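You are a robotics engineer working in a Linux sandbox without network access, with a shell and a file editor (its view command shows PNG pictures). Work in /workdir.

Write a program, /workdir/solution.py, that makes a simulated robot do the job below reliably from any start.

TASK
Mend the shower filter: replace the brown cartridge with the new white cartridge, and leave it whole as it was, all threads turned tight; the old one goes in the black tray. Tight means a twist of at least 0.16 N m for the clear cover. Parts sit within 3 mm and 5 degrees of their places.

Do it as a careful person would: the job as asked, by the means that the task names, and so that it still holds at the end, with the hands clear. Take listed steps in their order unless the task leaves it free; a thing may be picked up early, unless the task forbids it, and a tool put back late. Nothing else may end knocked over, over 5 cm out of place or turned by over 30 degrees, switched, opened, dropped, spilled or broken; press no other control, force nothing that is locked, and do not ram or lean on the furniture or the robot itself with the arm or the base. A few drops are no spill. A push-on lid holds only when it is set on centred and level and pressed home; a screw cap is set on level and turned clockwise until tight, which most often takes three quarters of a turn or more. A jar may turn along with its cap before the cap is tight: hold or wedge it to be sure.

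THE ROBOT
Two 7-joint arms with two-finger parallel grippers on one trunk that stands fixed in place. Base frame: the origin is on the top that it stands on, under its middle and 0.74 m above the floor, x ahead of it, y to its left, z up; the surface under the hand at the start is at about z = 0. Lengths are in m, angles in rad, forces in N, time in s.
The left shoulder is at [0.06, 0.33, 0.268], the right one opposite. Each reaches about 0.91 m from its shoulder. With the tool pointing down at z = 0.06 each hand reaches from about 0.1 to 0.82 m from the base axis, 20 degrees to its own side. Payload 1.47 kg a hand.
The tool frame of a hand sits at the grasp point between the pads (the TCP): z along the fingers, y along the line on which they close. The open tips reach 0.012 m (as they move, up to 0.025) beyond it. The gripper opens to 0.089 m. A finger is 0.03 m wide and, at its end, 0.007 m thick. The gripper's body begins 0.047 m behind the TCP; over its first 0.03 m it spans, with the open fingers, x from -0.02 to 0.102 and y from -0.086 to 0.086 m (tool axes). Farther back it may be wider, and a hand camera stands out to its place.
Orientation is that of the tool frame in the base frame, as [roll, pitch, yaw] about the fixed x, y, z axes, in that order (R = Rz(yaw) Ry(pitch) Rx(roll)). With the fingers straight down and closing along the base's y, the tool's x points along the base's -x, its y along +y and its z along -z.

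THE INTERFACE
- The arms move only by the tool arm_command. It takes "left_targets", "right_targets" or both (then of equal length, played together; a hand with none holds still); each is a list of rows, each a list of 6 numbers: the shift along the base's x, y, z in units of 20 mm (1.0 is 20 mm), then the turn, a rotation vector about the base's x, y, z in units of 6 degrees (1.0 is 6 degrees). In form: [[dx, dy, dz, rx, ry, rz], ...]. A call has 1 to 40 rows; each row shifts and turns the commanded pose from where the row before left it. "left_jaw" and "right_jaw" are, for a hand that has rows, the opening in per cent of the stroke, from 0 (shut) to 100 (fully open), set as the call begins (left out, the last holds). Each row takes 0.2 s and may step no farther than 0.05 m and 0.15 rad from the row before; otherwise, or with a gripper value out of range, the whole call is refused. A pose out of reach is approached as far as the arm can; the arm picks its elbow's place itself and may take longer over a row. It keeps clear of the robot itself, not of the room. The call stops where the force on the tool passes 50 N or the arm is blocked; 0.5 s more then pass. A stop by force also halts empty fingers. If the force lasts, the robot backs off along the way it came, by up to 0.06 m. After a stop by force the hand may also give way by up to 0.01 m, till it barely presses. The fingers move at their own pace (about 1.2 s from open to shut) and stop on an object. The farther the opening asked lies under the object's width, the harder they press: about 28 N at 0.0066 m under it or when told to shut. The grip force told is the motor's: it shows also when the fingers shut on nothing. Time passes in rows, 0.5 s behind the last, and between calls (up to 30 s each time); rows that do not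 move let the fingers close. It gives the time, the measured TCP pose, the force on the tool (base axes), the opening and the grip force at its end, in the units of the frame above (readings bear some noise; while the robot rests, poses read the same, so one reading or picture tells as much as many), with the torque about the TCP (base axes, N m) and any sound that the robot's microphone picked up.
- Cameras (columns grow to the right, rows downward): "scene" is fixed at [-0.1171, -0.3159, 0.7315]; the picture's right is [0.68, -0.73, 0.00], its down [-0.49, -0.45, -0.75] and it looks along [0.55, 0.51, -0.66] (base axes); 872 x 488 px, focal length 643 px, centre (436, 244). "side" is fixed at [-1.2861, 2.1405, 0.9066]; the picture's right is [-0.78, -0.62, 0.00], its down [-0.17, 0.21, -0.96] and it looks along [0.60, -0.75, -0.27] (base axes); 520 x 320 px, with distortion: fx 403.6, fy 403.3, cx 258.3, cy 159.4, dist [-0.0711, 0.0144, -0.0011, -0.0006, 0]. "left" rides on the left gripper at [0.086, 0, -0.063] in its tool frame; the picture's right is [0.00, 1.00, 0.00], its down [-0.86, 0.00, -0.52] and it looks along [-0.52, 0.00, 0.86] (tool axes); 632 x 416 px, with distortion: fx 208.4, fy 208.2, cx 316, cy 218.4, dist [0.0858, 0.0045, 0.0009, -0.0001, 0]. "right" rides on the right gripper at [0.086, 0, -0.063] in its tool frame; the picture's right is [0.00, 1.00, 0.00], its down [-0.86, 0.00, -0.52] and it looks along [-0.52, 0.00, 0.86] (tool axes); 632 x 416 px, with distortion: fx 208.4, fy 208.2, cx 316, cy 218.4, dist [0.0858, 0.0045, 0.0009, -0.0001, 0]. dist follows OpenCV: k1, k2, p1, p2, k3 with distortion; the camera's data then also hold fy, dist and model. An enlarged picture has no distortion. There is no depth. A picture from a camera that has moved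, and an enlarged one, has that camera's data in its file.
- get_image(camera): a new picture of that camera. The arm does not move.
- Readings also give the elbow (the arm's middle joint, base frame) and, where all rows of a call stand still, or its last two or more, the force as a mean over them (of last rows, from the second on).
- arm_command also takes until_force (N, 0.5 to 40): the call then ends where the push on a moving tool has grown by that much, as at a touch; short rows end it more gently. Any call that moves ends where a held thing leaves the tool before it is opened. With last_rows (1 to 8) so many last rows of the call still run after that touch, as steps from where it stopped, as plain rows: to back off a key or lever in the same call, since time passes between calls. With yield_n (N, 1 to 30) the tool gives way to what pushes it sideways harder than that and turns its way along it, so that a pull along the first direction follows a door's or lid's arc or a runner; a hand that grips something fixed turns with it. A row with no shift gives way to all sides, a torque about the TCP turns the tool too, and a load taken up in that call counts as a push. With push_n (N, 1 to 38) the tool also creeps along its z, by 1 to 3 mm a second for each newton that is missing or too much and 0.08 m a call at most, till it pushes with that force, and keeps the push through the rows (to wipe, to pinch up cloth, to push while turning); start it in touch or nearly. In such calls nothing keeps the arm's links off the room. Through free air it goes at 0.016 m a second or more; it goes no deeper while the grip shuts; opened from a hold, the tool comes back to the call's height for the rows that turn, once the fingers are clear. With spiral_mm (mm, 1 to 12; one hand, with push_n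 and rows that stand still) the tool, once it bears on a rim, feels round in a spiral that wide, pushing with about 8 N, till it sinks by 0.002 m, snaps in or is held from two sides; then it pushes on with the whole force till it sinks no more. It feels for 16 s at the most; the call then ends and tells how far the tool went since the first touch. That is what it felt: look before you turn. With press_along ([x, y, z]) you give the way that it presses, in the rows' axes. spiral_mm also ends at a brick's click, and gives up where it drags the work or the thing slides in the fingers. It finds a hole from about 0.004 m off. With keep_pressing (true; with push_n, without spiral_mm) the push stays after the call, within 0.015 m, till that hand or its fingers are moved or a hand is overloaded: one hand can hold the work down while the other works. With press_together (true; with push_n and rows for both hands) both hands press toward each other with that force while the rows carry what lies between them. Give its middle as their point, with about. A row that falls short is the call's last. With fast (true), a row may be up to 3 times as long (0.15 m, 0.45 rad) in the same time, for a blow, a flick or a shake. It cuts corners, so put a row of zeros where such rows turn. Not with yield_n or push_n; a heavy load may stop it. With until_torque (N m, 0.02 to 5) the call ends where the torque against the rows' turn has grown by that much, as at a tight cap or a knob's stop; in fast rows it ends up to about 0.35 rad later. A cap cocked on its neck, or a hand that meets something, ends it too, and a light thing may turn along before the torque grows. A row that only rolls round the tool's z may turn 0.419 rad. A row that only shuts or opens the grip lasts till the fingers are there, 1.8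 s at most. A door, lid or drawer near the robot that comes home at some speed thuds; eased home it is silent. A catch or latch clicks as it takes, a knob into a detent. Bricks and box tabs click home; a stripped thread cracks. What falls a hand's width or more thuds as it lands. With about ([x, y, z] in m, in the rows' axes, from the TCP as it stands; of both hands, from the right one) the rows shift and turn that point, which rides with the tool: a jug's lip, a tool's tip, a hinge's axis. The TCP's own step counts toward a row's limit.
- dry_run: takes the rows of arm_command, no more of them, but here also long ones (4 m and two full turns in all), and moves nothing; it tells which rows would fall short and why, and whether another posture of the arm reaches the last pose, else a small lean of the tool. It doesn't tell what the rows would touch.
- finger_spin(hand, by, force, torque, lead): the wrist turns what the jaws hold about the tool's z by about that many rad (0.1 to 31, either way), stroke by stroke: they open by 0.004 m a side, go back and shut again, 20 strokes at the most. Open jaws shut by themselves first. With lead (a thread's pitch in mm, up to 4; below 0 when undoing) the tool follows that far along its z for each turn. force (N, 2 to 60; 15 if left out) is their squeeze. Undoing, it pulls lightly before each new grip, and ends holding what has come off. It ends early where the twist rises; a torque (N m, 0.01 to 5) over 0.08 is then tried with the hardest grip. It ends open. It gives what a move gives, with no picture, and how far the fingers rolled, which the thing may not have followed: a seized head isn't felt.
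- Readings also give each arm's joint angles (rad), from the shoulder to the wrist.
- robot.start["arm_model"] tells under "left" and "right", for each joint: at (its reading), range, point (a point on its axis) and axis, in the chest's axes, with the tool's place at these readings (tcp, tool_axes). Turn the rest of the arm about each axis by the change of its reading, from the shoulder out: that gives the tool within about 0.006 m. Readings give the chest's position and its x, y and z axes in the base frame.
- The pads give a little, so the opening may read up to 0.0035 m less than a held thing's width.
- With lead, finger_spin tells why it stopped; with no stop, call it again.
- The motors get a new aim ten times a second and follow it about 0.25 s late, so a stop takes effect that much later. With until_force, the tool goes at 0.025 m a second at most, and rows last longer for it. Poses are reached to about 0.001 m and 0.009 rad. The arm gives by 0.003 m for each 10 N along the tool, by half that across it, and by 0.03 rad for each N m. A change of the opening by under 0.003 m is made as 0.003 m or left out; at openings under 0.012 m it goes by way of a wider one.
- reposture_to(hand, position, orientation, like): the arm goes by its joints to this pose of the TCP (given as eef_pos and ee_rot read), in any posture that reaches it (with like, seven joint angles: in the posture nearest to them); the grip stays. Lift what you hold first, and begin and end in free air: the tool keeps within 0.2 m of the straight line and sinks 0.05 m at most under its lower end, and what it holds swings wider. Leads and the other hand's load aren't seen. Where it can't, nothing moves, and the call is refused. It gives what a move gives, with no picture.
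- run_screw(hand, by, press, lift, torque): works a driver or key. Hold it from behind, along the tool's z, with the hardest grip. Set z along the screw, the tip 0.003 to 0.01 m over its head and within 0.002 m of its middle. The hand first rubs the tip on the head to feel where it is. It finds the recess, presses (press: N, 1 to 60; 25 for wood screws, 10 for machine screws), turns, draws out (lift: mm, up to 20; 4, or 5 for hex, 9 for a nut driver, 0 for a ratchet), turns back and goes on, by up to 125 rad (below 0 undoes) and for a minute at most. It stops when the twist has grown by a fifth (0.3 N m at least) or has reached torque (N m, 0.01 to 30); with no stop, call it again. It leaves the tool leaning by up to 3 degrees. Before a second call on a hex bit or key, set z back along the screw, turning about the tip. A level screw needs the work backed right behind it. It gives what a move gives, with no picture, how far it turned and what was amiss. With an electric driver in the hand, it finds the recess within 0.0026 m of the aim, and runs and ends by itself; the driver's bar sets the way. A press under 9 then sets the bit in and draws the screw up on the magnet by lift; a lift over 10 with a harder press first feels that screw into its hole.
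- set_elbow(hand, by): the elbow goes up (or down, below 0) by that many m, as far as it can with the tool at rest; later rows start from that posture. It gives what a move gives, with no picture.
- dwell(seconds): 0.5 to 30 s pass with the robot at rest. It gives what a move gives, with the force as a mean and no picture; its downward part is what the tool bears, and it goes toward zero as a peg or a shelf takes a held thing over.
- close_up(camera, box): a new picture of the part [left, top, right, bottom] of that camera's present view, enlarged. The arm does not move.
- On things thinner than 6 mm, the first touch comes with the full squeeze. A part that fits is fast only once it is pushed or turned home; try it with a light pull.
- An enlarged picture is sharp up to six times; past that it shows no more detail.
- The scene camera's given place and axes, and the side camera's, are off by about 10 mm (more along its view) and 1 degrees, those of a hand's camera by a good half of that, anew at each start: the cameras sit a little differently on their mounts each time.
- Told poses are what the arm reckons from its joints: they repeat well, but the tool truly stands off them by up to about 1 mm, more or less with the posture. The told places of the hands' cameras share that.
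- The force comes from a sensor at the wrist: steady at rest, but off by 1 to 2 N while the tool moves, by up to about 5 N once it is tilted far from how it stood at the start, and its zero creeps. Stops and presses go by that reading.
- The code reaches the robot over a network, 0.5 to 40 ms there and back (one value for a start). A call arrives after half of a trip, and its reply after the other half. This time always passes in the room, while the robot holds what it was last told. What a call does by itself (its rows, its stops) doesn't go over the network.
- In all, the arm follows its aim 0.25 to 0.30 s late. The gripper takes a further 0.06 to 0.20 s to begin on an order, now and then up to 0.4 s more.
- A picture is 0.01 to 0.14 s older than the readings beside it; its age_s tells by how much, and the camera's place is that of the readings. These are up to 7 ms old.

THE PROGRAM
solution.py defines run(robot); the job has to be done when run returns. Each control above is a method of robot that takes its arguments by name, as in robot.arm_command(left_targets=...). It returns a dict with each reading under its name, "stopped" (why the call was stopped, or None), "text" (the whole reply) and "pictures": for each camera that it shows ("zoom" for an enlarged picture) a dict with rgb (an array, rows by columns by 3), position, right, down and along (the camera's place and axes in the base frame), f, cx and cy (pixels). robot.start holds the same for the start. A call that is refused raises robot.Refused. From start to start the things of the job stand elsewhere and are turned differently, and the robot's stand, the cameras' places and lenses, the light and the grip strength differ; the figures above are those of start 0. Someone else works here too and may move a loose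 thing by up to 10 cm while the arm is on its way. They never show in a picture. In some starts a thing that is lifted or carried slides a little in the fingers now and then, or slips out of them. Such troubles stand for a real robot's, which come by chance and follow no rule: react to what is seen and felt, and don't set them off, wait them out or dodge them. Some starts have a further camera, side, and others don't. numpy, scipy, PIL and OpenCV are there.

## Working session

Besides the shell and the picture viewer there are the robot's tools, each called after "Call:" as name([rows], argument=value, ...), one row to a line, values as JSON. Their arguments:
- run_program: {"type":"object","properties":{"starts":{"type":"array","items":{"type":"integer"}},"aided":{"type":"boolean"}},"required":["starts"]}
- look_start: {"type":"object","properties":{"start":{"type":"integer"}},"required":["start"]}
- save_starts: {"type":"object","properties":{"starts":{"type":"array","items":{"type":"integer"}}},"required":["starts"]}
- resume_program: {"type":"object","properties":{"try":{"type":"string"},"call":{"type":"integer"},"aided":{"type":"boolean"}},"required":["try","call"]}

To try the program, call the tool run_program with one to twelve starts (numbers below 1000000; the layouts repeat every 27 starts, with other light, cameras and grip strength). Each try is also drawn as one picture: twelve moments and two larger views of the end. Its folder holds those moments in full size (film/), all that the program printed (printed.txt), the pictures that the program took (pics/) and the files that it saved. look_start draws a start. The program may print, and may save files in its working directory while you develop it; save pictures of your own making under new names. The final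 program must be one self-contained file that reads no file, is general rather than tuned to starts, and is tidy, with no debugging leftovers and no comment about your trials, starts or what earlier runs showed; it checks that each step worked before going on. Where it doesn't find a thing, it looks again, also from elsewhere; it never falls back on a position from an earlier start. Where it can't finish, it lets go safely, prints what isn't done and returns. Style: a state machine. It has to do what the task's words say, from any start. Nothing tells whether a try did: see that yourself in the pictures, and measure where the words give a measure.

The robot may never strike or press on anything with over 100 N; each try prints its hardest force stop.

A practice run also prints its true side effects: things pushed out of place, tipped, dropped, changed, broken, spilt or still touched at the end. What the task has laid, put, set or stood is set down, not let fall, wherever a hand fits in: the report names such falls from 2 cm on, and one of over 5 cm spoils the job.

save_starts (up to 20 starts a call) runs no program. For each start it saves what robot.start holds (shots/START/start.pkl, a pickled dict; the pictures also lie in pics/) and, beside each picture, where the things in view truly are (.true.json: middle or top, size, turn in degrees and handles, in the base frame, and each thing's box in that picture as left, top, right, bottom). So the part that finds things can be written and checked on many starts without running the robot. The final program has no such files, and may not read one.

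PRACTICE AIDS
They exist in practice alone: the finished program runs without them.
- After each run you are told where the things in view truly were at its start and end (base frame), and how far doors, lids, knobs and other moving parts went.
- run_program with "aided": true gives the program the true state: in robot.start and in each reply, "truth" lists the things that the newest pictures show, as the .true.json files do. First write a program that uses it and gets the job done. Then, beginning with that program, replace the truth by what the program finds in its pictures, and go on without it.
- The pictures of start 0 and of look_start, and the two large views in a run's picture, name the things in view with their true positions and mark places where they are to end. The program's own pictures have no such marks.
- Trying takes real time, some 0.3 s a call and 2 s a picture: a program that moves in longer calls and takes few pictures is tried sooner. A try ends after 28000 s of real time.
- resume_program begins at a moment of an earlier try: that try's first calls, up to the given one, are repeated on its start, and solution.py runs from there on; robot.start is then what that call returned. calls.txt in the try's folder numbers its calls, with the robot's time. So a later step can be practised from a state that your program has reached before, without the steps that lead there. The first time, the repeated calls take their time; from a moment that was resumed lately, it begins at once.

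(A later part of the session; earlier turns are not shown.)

```bash
cd /workdir/dev; cat src/p3.py
```

```text
# --------------------------------------------------------------------- job

ORDER = (NEW, SIEVE, SEAL, COVER)
PUSH_FITS = {NEW: 22, SEAL: 8}  # the push that the grip gives them; the finger tips do the rest
HOLDS = {SEAL: (0.066, 0.040), OLD: (0.054, 0.049)}  # height and width of what the helper grips
HEADINGS = np.arange(-180, 180, 10) * DEG
CRUISE = 0.15             # height at which fingers and loads pass over all parts
REACH = 0.65              # how far from under its shoulder a hand works from above
LOOKOUT = 0.36            # height at which the hands pass over the leaflet
LOOKOUTS = [(0.27, 0.2, 0), (0.45, 0.2, 180), (0.36, 0.3, -90), (0.36, 0.12, -135),
            (0.52, 0.3, -120), (0.22, 0.3, -45)]  # x, y and heading of the left hand
PLACING_LEANS = -76 * DEG, 52 * DEG  # at which the hand can stand a part on the table
LAYING_LEANS = -70 * DEG, 42 * DEG   # and at which it can lay one down
DRAWN = 0.022             # how far one stroke of the finger tips moves a part
COVER_OPENING = 0.08
THREAD = 3 * 2 * np.pi    # turn of the cover from free to seated
THREAD_RISE = 0.009
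THREAD_DRAG = 0.13        # the most that the thread's friction adds to the twist under a firm push
HEAVY = 2.5               # more than any part weighs, and less than the filter's body
TIGHT, AIMED_TWIST = 0.16, 0.21
FIRM_PUSH, LIGHT_PUSH = 36, 10  # the table's friction under these holds the body still


class State(Enum):
    SURVEY = auto()
    DECIDE = auto()
    CALIBRATE = auto()
    LOOSEN = auto()
    UNSCREW = auto()
    PULL = auto()
    PICK = auto()
    DRAW = auto()
    PARK = auto()
    DISCARD = auto()
    FIT = auto()
    PRESS = auto()
    SCREW = auto()
    TIGHTEN = auto()
    CHECK = auto()
    RECOVER = auto()
    SEARCH = auto()
    FINISH = auto()
    DONE = auto()


def grip_poses(thing, heading, lean=0.0, cant=0.0, like=None):
    """Tool poses over a part, with the part lifted, and at the part.

    The hand may be canted about the part's axis, and may grip it like another kind.
    """
    part, axis = PARTS[like or thing.kind], thing.axes[:, 2]
    axes, up = turn(axis, cant) @ hand_axes(heading, lean), turn(axis, cant) @ Z
    athwart = axes[:, 2] - (axes[:, 2] @ axis) * axis
    tips = thing.foot + axis * min(part.grip_at + 0.015 * norm(athwart), part.height - 0.006) + 0.004 * athwart
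    tcp = tips - axes[:, 2] * tip_reach(part.grip_width)
    return [(tcp + rise, axes) for rise in (up * max(CRUISE - tips[2], 0.04), Z * (CRUISE - thing.bottom), 0)]


def grip_angles(thing):
    """The headings, leans and cants of the hand at which a loose part may be gripped."""
    leans = (0, -10, 10) if thing.kind in (SIEVE, SEAL) else (0, -10, 10, -20, 20, -35)
    leans = leans if thing.tilt < 0.1 else range(-55, 30, 5)
    if np.sin(thing.tilt) < 0.1:
        return np.array(list(product(range(-180, 180, 10), leans, [0]))) * DEG
    return np.array(list(product((0, 180), leans, (0, -15, 15) if thing.fallen else [0]))) * DEG + X * thing.pointing


def grip_styles(thing):
    """Like which kinds a loose part may be gripped, each with the opening for it.

    A fallen cartridge is taken by its stem like the old one, or by its drum like the new one.
    """
    likes = (OLD, NEW) if thing.fallen and thing.kind in (OLD, NEW) else [thing.kind]
    return [(like, PARTS[like].grip_width + (0.014 if thing.fallen else 0.022)) for like in likes]


def righting_lean(axis):
    """The lean of the hand that turns an axis, given in tool axes, upward."""
    return np.arctan2(-axis[0], -axis[2])


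def can_right(lean):
    """Whether a part that needs this lean can be set down so nearly upright that it stands."""
    return abs(lean - np.clip(lean, *PLACING_LEANS)) < 15 * DEG


def place_poses(load, spot, heading, lying=False):
    """Tool poses that hold a load beside a spot, over it and on it: upright, or else lying."""
    lean = righting_lean(load.axes[:, 2])
    upright = can_right(lean) and not lying
    flat = min(wrap(lean - np.pi / 2), wrap(lean + np.pi / 2), key=lambda flat: abs(flat - np.mean(LAYING_LEANS)))
    axes = hand_axes(heading, np.clip(lean, *PLACING_LEANS) if upright else np.clip(flat, *LAYING_LEANS))
    held, over = load.moved(0, axes), at_height(spot, CRUISE)
    base = at_height(held.foot if upright else held.middle, held.bottom)
    return [(point - base, axes) for point in (over + 0.025 * turn(Z, heading) @ X, over, spot)]


def hold_poses(foot, kind, heading, dip):
    """The helper's way in from the side to what it grips while a part is pulled."""
    height, width = HOLDS[kind]
    axes = hand_axes(heading, dip - np.pi / 2)
    tcp = at_height(foot, height) + axes[:, 2] * (0.008 - tip_reach(width))
    aside = tcp - 0.05 * axes[:, 2]
    return [(aside + 0.1 * Z - 0.04 * axes[:, 2], axes), (aside, axes), (tcp, axes)]


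def turn_from_seat(cover):
    """How far a cover is undone, going by its height."""
    return THREAD * min((cover.foot[2] - PARTS[COVER].seat) / THREAD_RISE, 1)


class Job:
    """The state machine; each state is the method of its name and returns the next state."""

    def __init__(self, robot):
        readings = dict(robot.start)
        self.arms = [Arm(robot, side, readings) for side in ("left", "right")]
        self.arm, self.worker = self.arms[0], None
        self.scene = Scene(self.arms)
        self.things, self.stack = self.scene.things, self.scene.stack
        self.planner = Planner(self.arms, self.things)
        self.part = None     # the part in work
        self.lost = None     # the thing to search for
        self.seated = True   # whether the top part of the stack is known to be home
        self.afresh = False  # whether the part in work is to be put down and taken anew
        self.twist = 0.0     # with which the cover was tightened
        self.draws = 0       # how often a part was drawn toward the open
        self.discarded = self.checked = False
        self.setbacks = Counter()

    def run(self):
        state = State.SURVEY
        while state is not State.DONE:
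            try:
                state = getattr(self, state.name.lower())()
            except (Stuck, self.arm.robot.Refused) as trouble:
                print(f"{state.name.lower()}: {trouble}")
                state = self.set_back(state, trouble)
        print(self.report())

    def set_back(self, state, trouble):
        if state is State.FINISH:
            return State.DONE
        self.setbacks[state, self.part] += 1
        count = self.setbacks[state, self.part]
        if isinstance(trouble, Lost):
            self.lost, self.afresh = trouble.thing.kind, False
            self.things[self.lost] = trouble.thing
        elif isinstance(trouble, NoWay):
            self.worker = self.helper if self.worker and count % 2 == 0 else self.worker
            self.afresh |= state is State.DISCARD
        elif state in (State.PICK, State.PULL) and count == 3 and not self.arm.load:
            self.lost, self.afresh = self.part, False
            self.unmount(self.part)
        elif state in (State.FIT, State.SCREW) or state is State.PRESS and self.part != NEW:
            self.afresh = count % 2 == 0
        return State.RECOVER if count <= (1 if state in (State.SURVEY, State.SEARCH) else 5) else State.FINISH

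    def report(self):
        if self.checked:
            return f"Done: the cartridge is replaced and the cover tightened with at least {self.twist:.2f} N m."
        left = [f"the {name} is not fitted" for name in ORDER if name not in self.stack or NEW not in self.stack]
        left += [] if self.scrapped() else [f"the {OLD} is not in the {SCRAP}"]
        left += [] if self.twist >= TIGHT else [f"the {COVER} is not tightened"]
        return "Not done: " + "; ".join(left or ["the result is not confirmed"]) + "."

    def scrapped(self):
        return OLD in self.things and OLD not in self.stack and self.things[SCRAP].covers(self.things[OLD].middle)

    def astray(self, name):
        """Whether a loose part has to be moved before the work goes on."""
        thing = self.things[name]
        if name == OLD:  # one that has fallen into its tray is still set down there properly
            return not self.scrapped() or not self.discarded and self.setbacks[State.PICK, OLD] < 2
        gap = self.things[BODY].distance(at_height(thing.middle, 0.02)) - PARTS[name].radius
        return thing.fallen or gap < 0.012 or self.things[SCRAP].covers(thing.middle)

    # States.

    def survey(self):
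        """Find the things from above and share out the work between the hands."""
        for arm in self.arms:
            arm.rise(max(LOOKOUT - arm.tcp[2], 0.0))
        views = []
        for x, y, heading in LOOKOUTS:
            for arm in self.arms:
                with suppress(NoWay):
                    self.look_from(arm, np.array([x, y * arm.outward, LOOKOUT]), heading * DEG * arm.outward)
                views.append(self.scene.look(arm))
            missing = self.scene.discover(views) if len(views) > 2 else BODY
            if not missing:
                self.arm = self.worker = min(self.arms, key=lambda arm: norm(self.things[NEW].foot - arm.shoulder))
                self.stand_by(self.helper)
                return State.DECIDE
        raise Stuck(f"the {missing} is nowhere to be seen")

    def decide(self):
        """Choose the next step, its part and its hand from where the parts are."""
        if self.lost:
            return State.SEARCH
        wanted = ORDER[min(len(self.stack), 3)]
        if self.arm.load:
            self.part = self.arm.load.kind
            if self.part == OLD:
                return State.DISCARD if self.reaches(self.arm, SCRAP) and not self.afresh else State.PARK
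            ready = self.part == wanted and self.scrapped() and self.arm is self.worker and not self.afresh
            return State.FIT if ready else State.PARK
        strays = [name for name in (*ORDER, OLD) if name not in self.stack and self.astray(name)]
        if strays:
            self.part, state = strays[0], State.PICK
        elif OLD in self.stack or self.afresh and not self.seated:
            self.part = self.stack[-1]
            state = {COVER: State.LOOSEN if self.seated else State.UNSCREW, SIEVE: State.PICK}.get(self.part, State.PULL)
        elif not self.seated:
            self.part = self.stack[-1]
            state = State.SCREW if self.part == COVER else State.PRESS
        else:
            self.part = wanted
            state = State.PICK if wanted not in self.stack else State.TIGHTEN if self.twist < TIGHT else State.CHECK
        self.use(self.hand_for(self.part))
        if not self.arm.calibrated:
            return State.CALIBRATE
        return State.DRAW if state is State.PICK and self.draws < 10 and self.way_out(self.part).any() else state

    def calibrate(self):
        """Find how the camera sits on the hand by viewing the filter from three sides."""
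        arm, sightings = self.arm, []
        inward, turns = bearing(arm.shoulder - self.things[BODY].foot), np.linspace(-0.6, 0.6, 5)
        for side in np.array([2.0, 0, -2.0]) * np.copysign(1, wrap(arm.heading - inward)):
            options = [[(at_height(self.things[BODY].foot, 0.17), hand_axes(inward + side + by))] for by in turns]
            with suppress(NoWay):
                self.planner.travel(arm, self.planner.plans(arm, options, rolls=1, bias=5 * np.abs(turns), gap=0.015))
                sightings.append(self.scene.locate(arm, BODY))
        if len(sightings) < 2:
            raise NoWay("the hand cannot get round the filter")
        self.scene.calibrate(arm, sightings)
        return State.DECIDE

    def loosen(self):
        """Break the cover loose while pressing the filter onto the table."""
        arm = self.arm
        self.clamp_cover(self.sweep()[0])
        for step in range(12):
            arm.spin(5 * DEG, 0.045, push_n=FIRM_PUSH, keep_pressing=True)
            if step >= 3 and -arm.twist < 0.15:
                arm.ease()
                return State.UNSCREW
        arm.ease()
        arm.spin(-60 * DEG, 0.1)
        raise Stuck("the filter turns along with its cover")

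    def unscrew(self):
        """Turn the cover until it lifts off without the filter's weight."""
        arm, (low, high) = self.arm, self.sweep()
        if not self.seated:
            self.take_cover(low)
        undone = turn_from_seat(self.things[COVER])
        while undone < 2 * THREAD:
            self.regrip(low, undone)
            arm.spin(high - low, push_n=LIGHT_PUSH)
            arm.ease()
            undone += high - low
            if undone > THREAD + 1.0:
                standing = arm.tcp
                arm.rise(0.008, pace=0.004)
                arm.rest(3)
                if arm.weight < HEAVY:
                    self.scene.shift(BODY, at_height(standing - self.things[BODY].foot, 0))
                    self.things[COVER].foot = at_height(arm.tcp, PARTS[COVER].seat + THREAD_RISE + 0.008)
                    self.lift(COVER)
                    return State.DECIDE
                arm.feel(standing - 0.004 * Z, 3.0, pace=0.002)
        raise Stuck("the cover does not come off")

    def pull(self):
        """Pull the top part out of its push fit while the helper holds what is under it."""
        arm, helper, name = self.arm, self.helper, self.part
        for _ in range(3):
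            planned = self.things[BODY].foot
            heading, dip, lean = self.team_up(name)
            if norm(self.scene.locate(arm, name).group[0].foot - planned) < 0.012:
                break
            self.stand_by(helper)
        else:
            raise Stuck("the filter does not stay in one place")
        helper.jaw(HOLDS[name][1] + 0.022)
        for tcp, axes in hold_poses(self.things[BODY].foot, name, heading, dip)[1:]:
            if not helper.feel(tcp, 6.0, axes):
                raise Stuck("the helper meets something on its way")
        helper.grip(HOLDS[name][1], BODY)
        sighting = self.scene.sight(arm, self.scene.group(name))
        if sighting.fit > CLEAR:
            self.scene.note(sighting.group)
        arm.spread(PARTS[name].grip_width + 0.022)
        self.grasp(name, heading, lean)
        self.lift(name)
        self.withdraw(helper)
        return State.DECIDE

    def pick(self):
        """Take up a loose part."""
        name, thing = self.part, self.things[self.part]
        styles = [style for style in grip_styles(thing) if self.can_grip(thing, *style)] or grip_styles(thing)
        like, opening = styles[self.setbacks[State.PICK, name] % len(styles)]
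        angles = grip_angles(thing)

        def grips():
            return angles + X * (self.things[name].pointing - thing.pointing) * (np.sin(thing.tilt) > 0.1)

        # The fingers should be as nearly along the part's axis as there is room for.
        slants = np.array([righting_lean(thing.axes[:, 2] @ hand_axes(heading, lean)) for heading, lean, _ in angles])
        index = self.approach(name, lambda: [grip_poses(self.things[name], *grip, like) for grip in grips()], opening,
< truncated lines 315-470 >
...            return State.DECIDE
        raise Stuck(f"the {name} is nowhere to be seen")

    def finish(self):
        """Put down what is held and take the hands away."""
        self.back_off(self.arm)
        with suppress(Stuck):
            self.withdraw(self.planner.other(self.arm))
            if self.arm.load:
                self.park()
        if self.arm.load:
            self.arm.feel(at_height(self.arm.tcp, 0))
            self.release()
        self.stand_by(self.arm)
        return State.DONE

    # Choices.

    @property
    def helper(self):
        return self.planner.other(self.worker)

    def reaches(self, arm, *names):
        return all(norm((self.things[name].foot - arm.shoulder)[:2]) < REACH for name in names)

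    def hand_for(self, name):
        if name in self.stack:
            return self.worker
        if name == OLD and self.reaches(self.helper, OLD, SCRAP) and not self.reaches(self.worker, SCRAP):
            return self.helper
        return self.worker if self.reaches(self.worker, name) else self.helper

    def sweep(self):
        """The widest range of headings through which the worker can turn on the cover."""
        cover = Thing(COVER, at_height(self.things[BODY].foot, 0.02))
        headings = bearing(self.arm.shoulder - cover.foot) + np.linspace(-2.7, 2.7, 37)
        plans = self.planner.plans(self.arm, [grip_poses(cover, h)[::2] for h in headings], rolls=1,
                                   opening=COVER_OPENING, touching=self.scene.names(BODY), gap=0.012)
        clear = np.unique([plan.option for plan in plans])
        run = max(np.split(clear, np.flatnonzero(np.diff(clear) > 1) + 1), key=len)
        if len(run) < 8:
            raise NoWay("there is no room to turn the cover")
        return headings[run[0]], headings[run[-1]]

    def team_plans(self, name):
        """Ways, best first, in which the helper holds the filter and the worker grips a part on it."""
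        home, touching, teams = self.things[BODY].foot, self.scene.names(BODY), []
        sides = np.array(list(product(range(-180, 180, 5), (12, 17, 22)))) * DEG
        leans = np.array([0, 6, 11, 16]) * DEG
        over_tray = bearing(self.things[SCRAP].foot - home)
        worker, helper = self.worker.unloaded(), self.helper.unloaded()
        holds = self.planner.plans(helper, [hold_poses(home, name, *side) for side in sides], rolls=48,
                                   bias=[abs(wrap(heading - over_tray)) + 5 * dip for heading, dip in sides],
                                   other_q=np.zeros(7), opening=HOLDS[name][1] + 0.022, touching=touching)
        for hold in takewhile(lambda _: len(teams) < 40, holds):
            options = [grip_poses(self.things[name], sides[hold.option][0], lean) for lean in leans]
            grips = self.planner.plans(worker, options, bias=10 * leans, other_q=hold.postures[[0, 2, 2]],
                                       opening=PARTS[name].grip_width + 0.022, touching=touching)
            teams += [(sides[hold.option], hold, leans[grip.option], grip) for grip in grips[:1]]
        if not teams:
            raise NoWay("the hands cannot both get at the filter")
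        return sorted(teams, key=lambda team: team[1].cost + team[3].cost)

    def room_at(self, spot):
        """By how much a spot has more room than a part and the hand that takes it need."""
        wanted = {LEAFLET: 0.06, SCRAP: 0.04, SPARES: 0.04, SIEVE: 0.055, SEAL: 0.055, BODY: 0.06}
        room = []
        for name, thing in self.things.items():
            gap = thing.distance(at_height(spot, max(thing.middle[2], 0.01)))
            if name in TRAYS:
                gap = (np.abs((spot - thing.foot) @ thing.axes)[:2] - TRAYS[name][:2]).max()
                gap = abs(gap + TRAY_WALL / 2) if name == SPARES else gap
            room.append(gap - wanted.get(name, 0.085))
        return min(room)

    def can_grip(self, thing, like, opening):
        options = [grip_poses(thing, *grip, like) for grip in grip_angles(thing)[::2]]
        return bool(self.planner.plans(self.arm, options, opening=opening, touching=self.scene.names(thing.kind)))

    def way_out(self, name):
        """The first direction of the shortest way to a place where a low part can be gripped; zero for none."""
        thing, places = self.things[name], [(0 * X, 0 * X)]
        points = np.maximum(thing.foot + skin(name) @ thing.axes.T, (-np.inf, -np.inf, 2 * TRAY_FLOOR))

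        def gap(shift):
            return min(0.002, *(other.distance(points + shift).min() for other in self.things.values() if other is not thing))

        for shift, first in places if thing.top < 0.08 and self.scene.level(thing) else ():
            if any(self.can_grip(thing.moved(shift), *style) for style in grip_styles(thing)):
                return first
            for way in turn(Z, thing.pointing + HEADINGS[::9]) @ X:
                further = shift + DRAWN * way
                if norm(further) < 0.08 and gap(further) > gap(0) - 0.002 and all(norm(further - s) > 0.01 for s, _ in places):
                    places.append((further, first if first.any() else way))
        return 0 * X

    def parking(self):
        """Plans to stand the load on free spots that leave the helper's way open, and their spots."""
        arm, other, home = self.arm, self.planner.other(self.arm), self.things[BODY].foot
        hull = cv2.convexHull(np.float32(self.planner.landmarks()[:, :2] * 1000))
        spots = [home + (x, y, 0) for x, y in product(np.arange(-0.3, 0.31, 0.02), repeat=2)]
        spots = [at_height(s, self.scene.floor(s)) for s in spots
                 if cv2.pointPolygonTest(hull, tuple(s[:2] * 1000), True) > 10 and self.room_at(s) > 0]
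        taker = other if self.part == OLD else self.worker
        spots = [s for s in spots if norm((s - taker.shoulder)[:2]) < REACH - 0.03]
        cost = np.array([20 * norm(s - home) - 60 * min(self.room_at(s), 0.02) - 40 * min(norm(s), 0.22) for s in spots])
        for name in set(HOLDS) & set(self.stack):
            middles, radii, _ = self.helper.unloaded().balls(self.team_plans(name)[0][1].postures, STROKE)
            cost += [15 * ((Thing(self.part, s).distance(middles) - radii).min() < 0.03) for s in spots]
        options = [(cost[i], spots[i], h) for i in np.argsort(cost)[:60] for h in HEADINGS[::3]]
        if not options:
            raise NoWay(f"there is no room for the {self.part}")
        cost, spots, _ = zip(*options)
        context = {"touching": [self.part], "opening": max(arm.opening, PARTS[self.part].grip_width) + 0.022}
        for lying in (False, True):
            poses, bias = [place_poses(arm.load, spot, heading, lying) for _, spot, heading in options], np.array(cost)
            placed = [arm.load.moved(*run[-1]) for run in poses]
            if placed[0].fallen:  # it should lie so that it can be taken at a slant and stood up
                grips = [grip_poses(thing, thing.pointing, -45 * DEG) for thing in placed]
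                bias[[plan.option for plan in self.planner.plans(arm.unloaded(), grips, gap=0.015, **context)]] -= 10
            plans = self.planner.plans(arm, poses, bias=bias, **context)
            if plans:
                break
        return plans, spots

    # Moves that the states share.

    def use(self, arm):
        if arm is not self.arm:
            self.stand_by(self.arm)
            self.arm = arm

    def look_from(self, arm, tcp, heading, or_higher=()):
        ways = list(product(np.linspace(-0.9, 0.9, 7), (0, *or_higher)))
        options = [[(tcp + Z * rise, hand_axes(heading + by))] for by, rise in ways]
        self.planner.travel(arm, self.planner.plans(arm, options, bias=np.abs(ways) @ (5, 40), gap=0.015))

    def view_from_above(self, name):
        self.look_from(self.arm, at_height(self.things[name].middle, CRUISE + 0.025), self.arm.heading, (0.1, 0.2))
        self.scene.locate(self.arm, name)

    def team_up(self, name):
        """Bring both hands near a mounted part; tell their heading, the helper's dip and the worker's lean."""
        teams = self.team_plans(name)
        for (heading, dip), hold, lean, grip in teams[7 * self.setbacks[State.PULL, name] % len(teams)::4]:
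            with suppress(NoWay):
                self.planner.travel(self.worker, [grip])
                self.planner.travel(self.helper, [hold])
                return heading, dip, lean
        raise NoWay("the hands cannot both get at the filter")

    def stand_by(self, arm):
        tcp = at_height(arm.shoulder + (0.27, 0.15 * arm.outward, 0), LOOKOUT + 0.02)
        if norm(arm.tcp - tcp) > 0.01:
            self.look_from(arm, tcp, -arm.outward * np.pi / 2)

    def back_off(self, arm):
        """Let go of what is not carried, and rise over all parts."""
        arm.ease()
        if not arm.load and arm.read("finger_force") > 5:
            arm.jaw(arm.opening + 0.018)
        lowest = arm.carried().bottom if arm.load else arm.tcp[2] - 0.025
        if lowest < CRUISE - 0.005:
            arm.rise(CRUISE - lowest, pace=0.01)

    def withdraw(self, arm):
        """Let go of the filter, if the hand is at it, and leave the way it came."""
        if arm.tcp[2] < CRUISE:
            arm.jaw(max(arm.opening, 0.07))
            arm.glide(arm.tcp - 0.05 * arm.axes[:, 2], pace=0.01)
            arm.glide(arm.tcp + 0.1 * Z - 0.04 * arm.axes[:, 2])
        self.stand_by(arm)

    def approach(self, name, options, opening=None, **choice):
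        """Go over a thing by one of the options and see it there; tell which option it was."""
        arm = self.arm
        for _ in range(4):
            planned, touching = self.things[name].middle, self.scene.names(name)
            plans = self.planner.plans(arm, options(), opening=opening, touching=touching, **choice)
            if not plans:  # then the hand may brush other parts, as little as it can
                plans = self.planner.plans(arm, options(), opening=opening, touching=[*touching, *TURNED], **choice)
                plans.sort(key=lambda p: p.cost - 1000 * self.planner.clearance(arm, p.postures, opening, touching).min())
            plan = self.planner.travel(arm, plans)
            arm.spread(opening or arm.opening)
            self.scene.locate(arm, name)
            if norm(self.things[name].middle - planned) < 0.012:
                return plan.option
        raise Stuck(f"the {name} does not stay in one place")

    def grasp(self, name, heading, lean=0.0, cant=0.0, like=None, deeper=0.0):
        arm, width = self.arm, PARTS[like or name].grip_width
        over, _, (tcp, axes) = grip_poses(self.things[name], heading, lean, cant, like)
        arm.settle(*over)
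        if not arm.feel(tcp - deeper * Z, axes=axes):
            raise Stuck(f"the fingers meet something over the {name}")
        arm.grip(width, name)

    def unmount(self, name):
        if name in self.stack:
            self.stack.remove(name)
            self.seated = True

    def lift(self, name):
        """Raise the gripped part over all others, also if it slides down in the fingers."""
        arm, start, mounted = self.arm, self.arm.tcp, name in self.stack
        arm.take(self.things.pop(name))
        if mounted:
            self.unmount(name)
            arm.rise(PARTS[name].mouth + 0.005 - arm.carried().foot[2], pace=0.004)
        arm.rise(CRUISE - arm.carried().bottom, pace=0.015)
        if not mounted and arm.weight > HEAVY:
            arm.feel(start)
            self.release()
            raise Lost(self.things[name], "brings the filter along")
        self.scene.inspect(arm)
        self.back_off(arm)

    def release(self):
        arm, thing = self.arm, self.arm.carried()
        self.things[thing.kind], arm.load = thing, None
        arm.jaw(max(arm.opening, PARTS[thing.kind].grip_width) + 0.014)
        arm.rise(CRUISE + 0.025 - arm.tcp[2], pace=0.015)

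    def set_down(self, spot):
        arm, name = self.arm, self.part
        self.scene.inspect(arm)
        _, over, (tcp, axes) = place_poses(arm.load, spot, arm.heading, lying=arm.carried().tilt > 1)
        arm.settle(*over)
        if not arm.feel(tcp + 0.012 * Z):
            raise Stuck(f"the {name} meets something on its way down")
        if arm.feel(tcp - 0.012 * Z, 3.0, pace=0.002):
            raise Stuck(f"nothing bears the {name}")
        self.release()
        self.afresh = False
        if not self.things[name].fallen:
            self.things[name] = Thing(name, spot)
        self.view_from_above(name)

    def touch_top(self, name, firmly=False):
        """Press on the top part of the stack, astride the stem, and feel whether it is down on its seat."""
        arm, part, thing = self.arm, PARTS[name], self.things[name]
        top = part.seat + (DRUM if name == NEW else part.height) + tip_reach(0.018)
        arm.jaw(0.018)
        arm.settle(at_height(thing.foot + thing.axes[:, 2] * part.height, CRUISE + 0.025), hand_axes(arm.heading), 0.001)
        arm.feel(at_height(arm.tcp, top - 0.006), pace=0.003)
        if firmly:
            arm.bear(top - 0.006, FIRM_PUSH)
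            arm.ease()
            arm.rise(0.004)
            arm.feel(at_height(arm.tcp, top - 0.006), pace=0.002)
        proud = arm.tcp[2] - top
        arm.rise(CRUISE + 0.025 - arm.tcp[2])
        if proud < -0.004:
            self.unmount(name)
            raise Lost(thing, "is not on the filter")
        self.seated = proud < 0.002
        self.things[name] = Thing(name, thing.axis_at(part.seat + (0 if self.seated else proud)), thing.axes)
        if not self.seated:
            raise Stuck(f"the {name} stands {proud * 1000:.0f} mm over its seat")

    def take_cover(self, heading, deeper=0.0):
        self.approach(COVER, lambda: [grip_poses(self.things[COVER], heading)], COVER_OPENING)
        self.grasp(COVER, heading, deeper=deeper)

    def clamp_cover(self, heading):
        """Take the cover deep in the hand and press on it."""
        self.take_cover(heading, deeper=0.015)
        self.arm.bear(self.arm.tcp[2] - 0.02, FIRM_PUSH - 8)
        self.arm.rest(3, push_n=FIRM_PUSH, keep_pressing=True)

    def regrip(self, heading, undone):
        """Swing the open hand back round the partly undone cover."""
        arm = self.arm
        inward = bearing(arm.shoulder - arm.tcp)
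        cover = Thing(COVER, at_height(arm.tcp, PARTS[COVER].seat + THREAD_RISE * np.clip(undone / THREAD, 0, 1)))
        arm.jaw(0.076)
        arm.glide(*grip_poses(cover, arm.heading)[-1], pace=0.01)
        arm.spin(wrap(heading - inward) - wrap(arm.heading - inward))
        arm.settle(*grip_poses(cover, heading)[-1])
        arm.grip(PARTS[COVER].grip_width, COVER)

    def let_cover_go(self):
        self.scene.shift(BODY, at_height(self.arm.tcp - self.things[COVER].foot, 0))
        self.arm.jaw(0.076)
        self.arm.rise(CRUISE + 0.025 - self.arm.tcp[2])


def run(robot):
    Job(robot).run()
```

```bash
cd /workdir/dev; sed -n 305,475p src/p3.py
```

```text
        styles = [style for style in grip_styles(thing) if self.can_grip(thing, *style)] or grip_styles(thing)
        like, opening = styles[self.setbacks[State.PICK, name] % len(styles)]
        angles = grip_angles(thing)

        def grips():
            return angles + X * (self.things[name].pointing - thing.pointing) * (np.sin(thing.tilt) > 0.1)

        # The fingers should be as nearly along the part's axis as there is room for.
        slants = np.array([righting_lean(thing.axes[:, 2] @ hand_axes(heading, lean)) for heading, lean, _ in angles])
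        index = self.approach(name, lambda: [grip_poses(self.things[name], *grip, like) for grip in grips()], opening,
                              bias=8 * (np.abs(slants) + ~can_right(slants)) + 3 * (angles[:, 2] != 0),
                              rolls=48 if np.sin(thing.tilt) > 0.1 else 12)
        self.afresh |= thing.fallen and name != OLD
        self.grasp(name, *grips()[index], like)
        self.lift(name)
        return State.DECIDE

    def draw(self):
        """Roll or slide a low part into the open with the finger tips, so that there is room to grip it."""
        arm, name, way = self.arm, self.part, self.way_out(self.part)
        self.draws += 1
        rolls = abs(np.cross(self.things[name].axes[:, 2], way)[2]) > 0.7
        starts = list(product((-0.008, 0, 0.008), bearing(way) + HEADINGS[::18 if rolls else 9]))

        def poses(ahead, heading):
            thing = self.things[name]
            tips = at_height(thing.foot + thing.axes[:, 2] * min(PARTS[name].height, DRUM) / 2 + ahead * way, 0)
            return [(tips + Z * (height + tip_reach(0.012)), hand_axes(heading)) for height in (CRUISE, thing.top)]

        ahead, heading = starts[self.approach(name, lambda: [poses(*start) for start in starts], 0.012,
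                                              bias=[500 * abs(start[0] + 0.008 * rolls) for start in starts])]
        over, (tcp, _) = poses(ahead, heading)
        arm.settle(*over)
        if arm.feel(tcp - 0.012 * Z, 3.0):
            raise Lost(self.things[name], "is not under the fingers")
        shift = way * (DRAWN - rolls * (ahead + 0.008))  # a rolling part goes half as far as the fingers
        arm.glide(arm.tcp + shift * (1 + rolls), pace=0.003, push_n=4)
        self.back_off(arm)
        self.scene.shift(name, shift)
        self.view_from_above(name)
        return State.DECIDE

    def park(self):
        """Put the held part on a free spot near the filter."""
        for _ in range(3):
            plans, spots = self.parking()
            plan = self.planner.travel(self.arm, plans)
            self.scene.review(self.arm)
            if self.room_at(spots[plan.option]) > -0.01:
                self.set_down(spots[plan.option])
                return State.DECIDE
        raise Stuck(f"there is no room for the {self.part}")

    def discard(self):
        """Put the old cartridge in the black tray."""
        ways = list(product(HEADINGS, (False, True)))
        self.approach(SCRAP, lambda: [place_poses(self.arm.load, self.things[SCRAP].foot + Z * TRAY_FLOOR, *way)
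                                      for way in ways], bias=[20 * lying for _, lying in ways])
        self.set_down(self.things[SCRAP].foot + Z * TRAY_FLOOR)
        self.discarded = True
        return State.DECIDE

    def fit(self):
        """Lower the held part onto the filter until it is engaged."""
        arm, name, part = self.arm, self.part, PARTS[self.part]

        def poses(height, heading):
            return place_poses(arm.load, at_height(self.scene.carrier(name).axis_at(part.mouth), height), heading)

        heading = HEADINGS[self.approach(BODY, lambda: [poses(part.seat, h) for h in HEADINGS])]
        self.scene.inspect(arm)
        arm.settle(*poses(part.mouth + 0.008, heading)[-1], within=0.0005)
        home = poses(part.seat, heading)[-1][0]
        engaged = {COVER: part.seat + THREAD_RISE + 0.002, SEAL: part.mouth + 0.002}.get(name, part.mouth - 0.003)
        arm.feel(home, 3.0, pace=0.002)
        if arm.carried().foot[2] > engaged:
            arm.rest(4, push_n=LIGHT_PUSH, spiral_mm=4, press_along=[0, 0, -1])
            arm.ease()
        if arm.carried().foot[2] < engaged:
            arm.bear(home[2], PUSH_FITS.get(name, 4))
            arm.ease()
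            self.scene.inspect(arm)
        height = arm.carried().foot[2]
        if height > engaged:
            raise Stuck(f"the {name} does not go on")
        self.release()
        self.scene.mount(name, {SIEVE: part.seat, COVER: part.seat + THREAD_RISE}.get(name, height))
        self.seated = False
        return State.DECIDE

    def press(self):
        """Press the top part home with the finger tips and check its height."""
        name = self.part
        self.approach(name, lambda: [grip_poses(self.things[name], h) for h in HEADINGS],
                      bias=np.abs(wrap(HEADINGS - self.arm.heading - self.setbacks[State.PRESS, name] * np.pi / 2)))
        self.touch_top(name, firmly=name in PUSH_FITS)
        return State.DECIDE

    def screw(self):
        """Turn the cover down until the twist rises at the end of its thread."""
        arm, (low, high) = self.arm, self.sweep()
        self.take_cover(high)
        undone = turn_from_seat(self.things[COVER])
        for _ in range(25):
            stopped = not arm.spin(low - high, push_n=LIGHT_PUSH, until_torque=0.07)
            arm.ease()
            undone -= (high - low) / 2 - wrap(arm.heading - (low + high) / 2)
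            if undone < (1.0 if stopped else -THREAD / 2):
                break
            self.regrip(high, undone)
        self.let_cover_go()
        self.touch_top(COVER)
        return State.DECIDE

    def tighten(self):
        """Turn the seated cover until the wrist has twice felt the aimed twist."""
        arm, (low, high) = self.arm, self.sweep()
        self.clamp_cover(min(high, (low + high) / 2 + 0.7))
        place, twists = arm.tcp, [0.0, 0.0]
        while len(twists) < 22 and twists[-2] < AIMED_TWIST:
            step = np.r_[at_height(place - arm.tcp, 0), -0.07 * Z] / 2
            arm.rows([step, step, np.zeros(6)], push_n=FIRM_PUSH, keep_pressing=True)
            twists = sorted([*twists, arm.twist - THREAD_DRAG])
        arm.ease()
        self.let_cover_go()
        self.twist, self.seated = twists[-2], twists[-2] > 0
        if self.twist < TIGHT:
            raise Stuck("the cover does not get tight")
        return State.DECIDE

    def check(self):
        """See that the old cartridge is in its tray and the filter stands closed."""
        for name in (OLD, BODY):
            self.use(self.worker if name == BODY else self.hand_for(name))
            self.view_from_above(name)
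        self.checked = self.scrapped()
        return State.FINISH if self.checked else State.DECIDE

    def recover(self):
        """Get both hands free and up after a setback."""
        self.back_off(self.arm)
        if not self.worker:
            return State.SURVEY
        self.withdraw(self.planner.other(self.arm))
        return State.DECIDE

    def search(self):
        """Look for a lost thing from its last place, and then from farther and farther round it."""
        name, last = self.lost, self.things[self.lost]
        places = [(last.middle, self.arm.heading + by) for by in (0, 2)]
        places += [(spot, 2.0 * i) for i, spot in enumerate(sorted(grid(WORKPLACE[0], (0.22, 0.44), 0.21),
                                                                   key=lambda spot: norm(spot - last.middle)))]
        rounds = []
        for spot, heading in places:
            for by in (0, 2.1, 4.2):  # what one view shows is checked from two more sides
                with suppress(NoWay):
                    self.use(self.arm if norm((spot - self.arm.shoulder)[:2]) < REACH else self.planner.other(self.arm))
                    self.look_from(self.arm, at_height(spot, 0.22), heading + by, or_higher=(0.07, 0.14))
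                    self.arm.spread(self.arm.opening if self.arm.load else STROKE)
                    rounds.append(self.scene.seek(self.arm, name))
                    if by == 0 and not rounds[-1]:
                        break
                    spot = rounds[-1][0].thing.middle if by == 0 else spot
            if self.scene.conclude(rounds, needed=1 if self.setbacks[State.SEARCH, self.part] else 2):
                self.lost, self.seated = None, self.seated and name not in self.stack
                return State.DECIDE
        raise Stuck(f"the {name} is nowhere to be seen")

    def finish(self):
        """Put down what is held and take the hands away."""
        self.back_off(self.arm)
```

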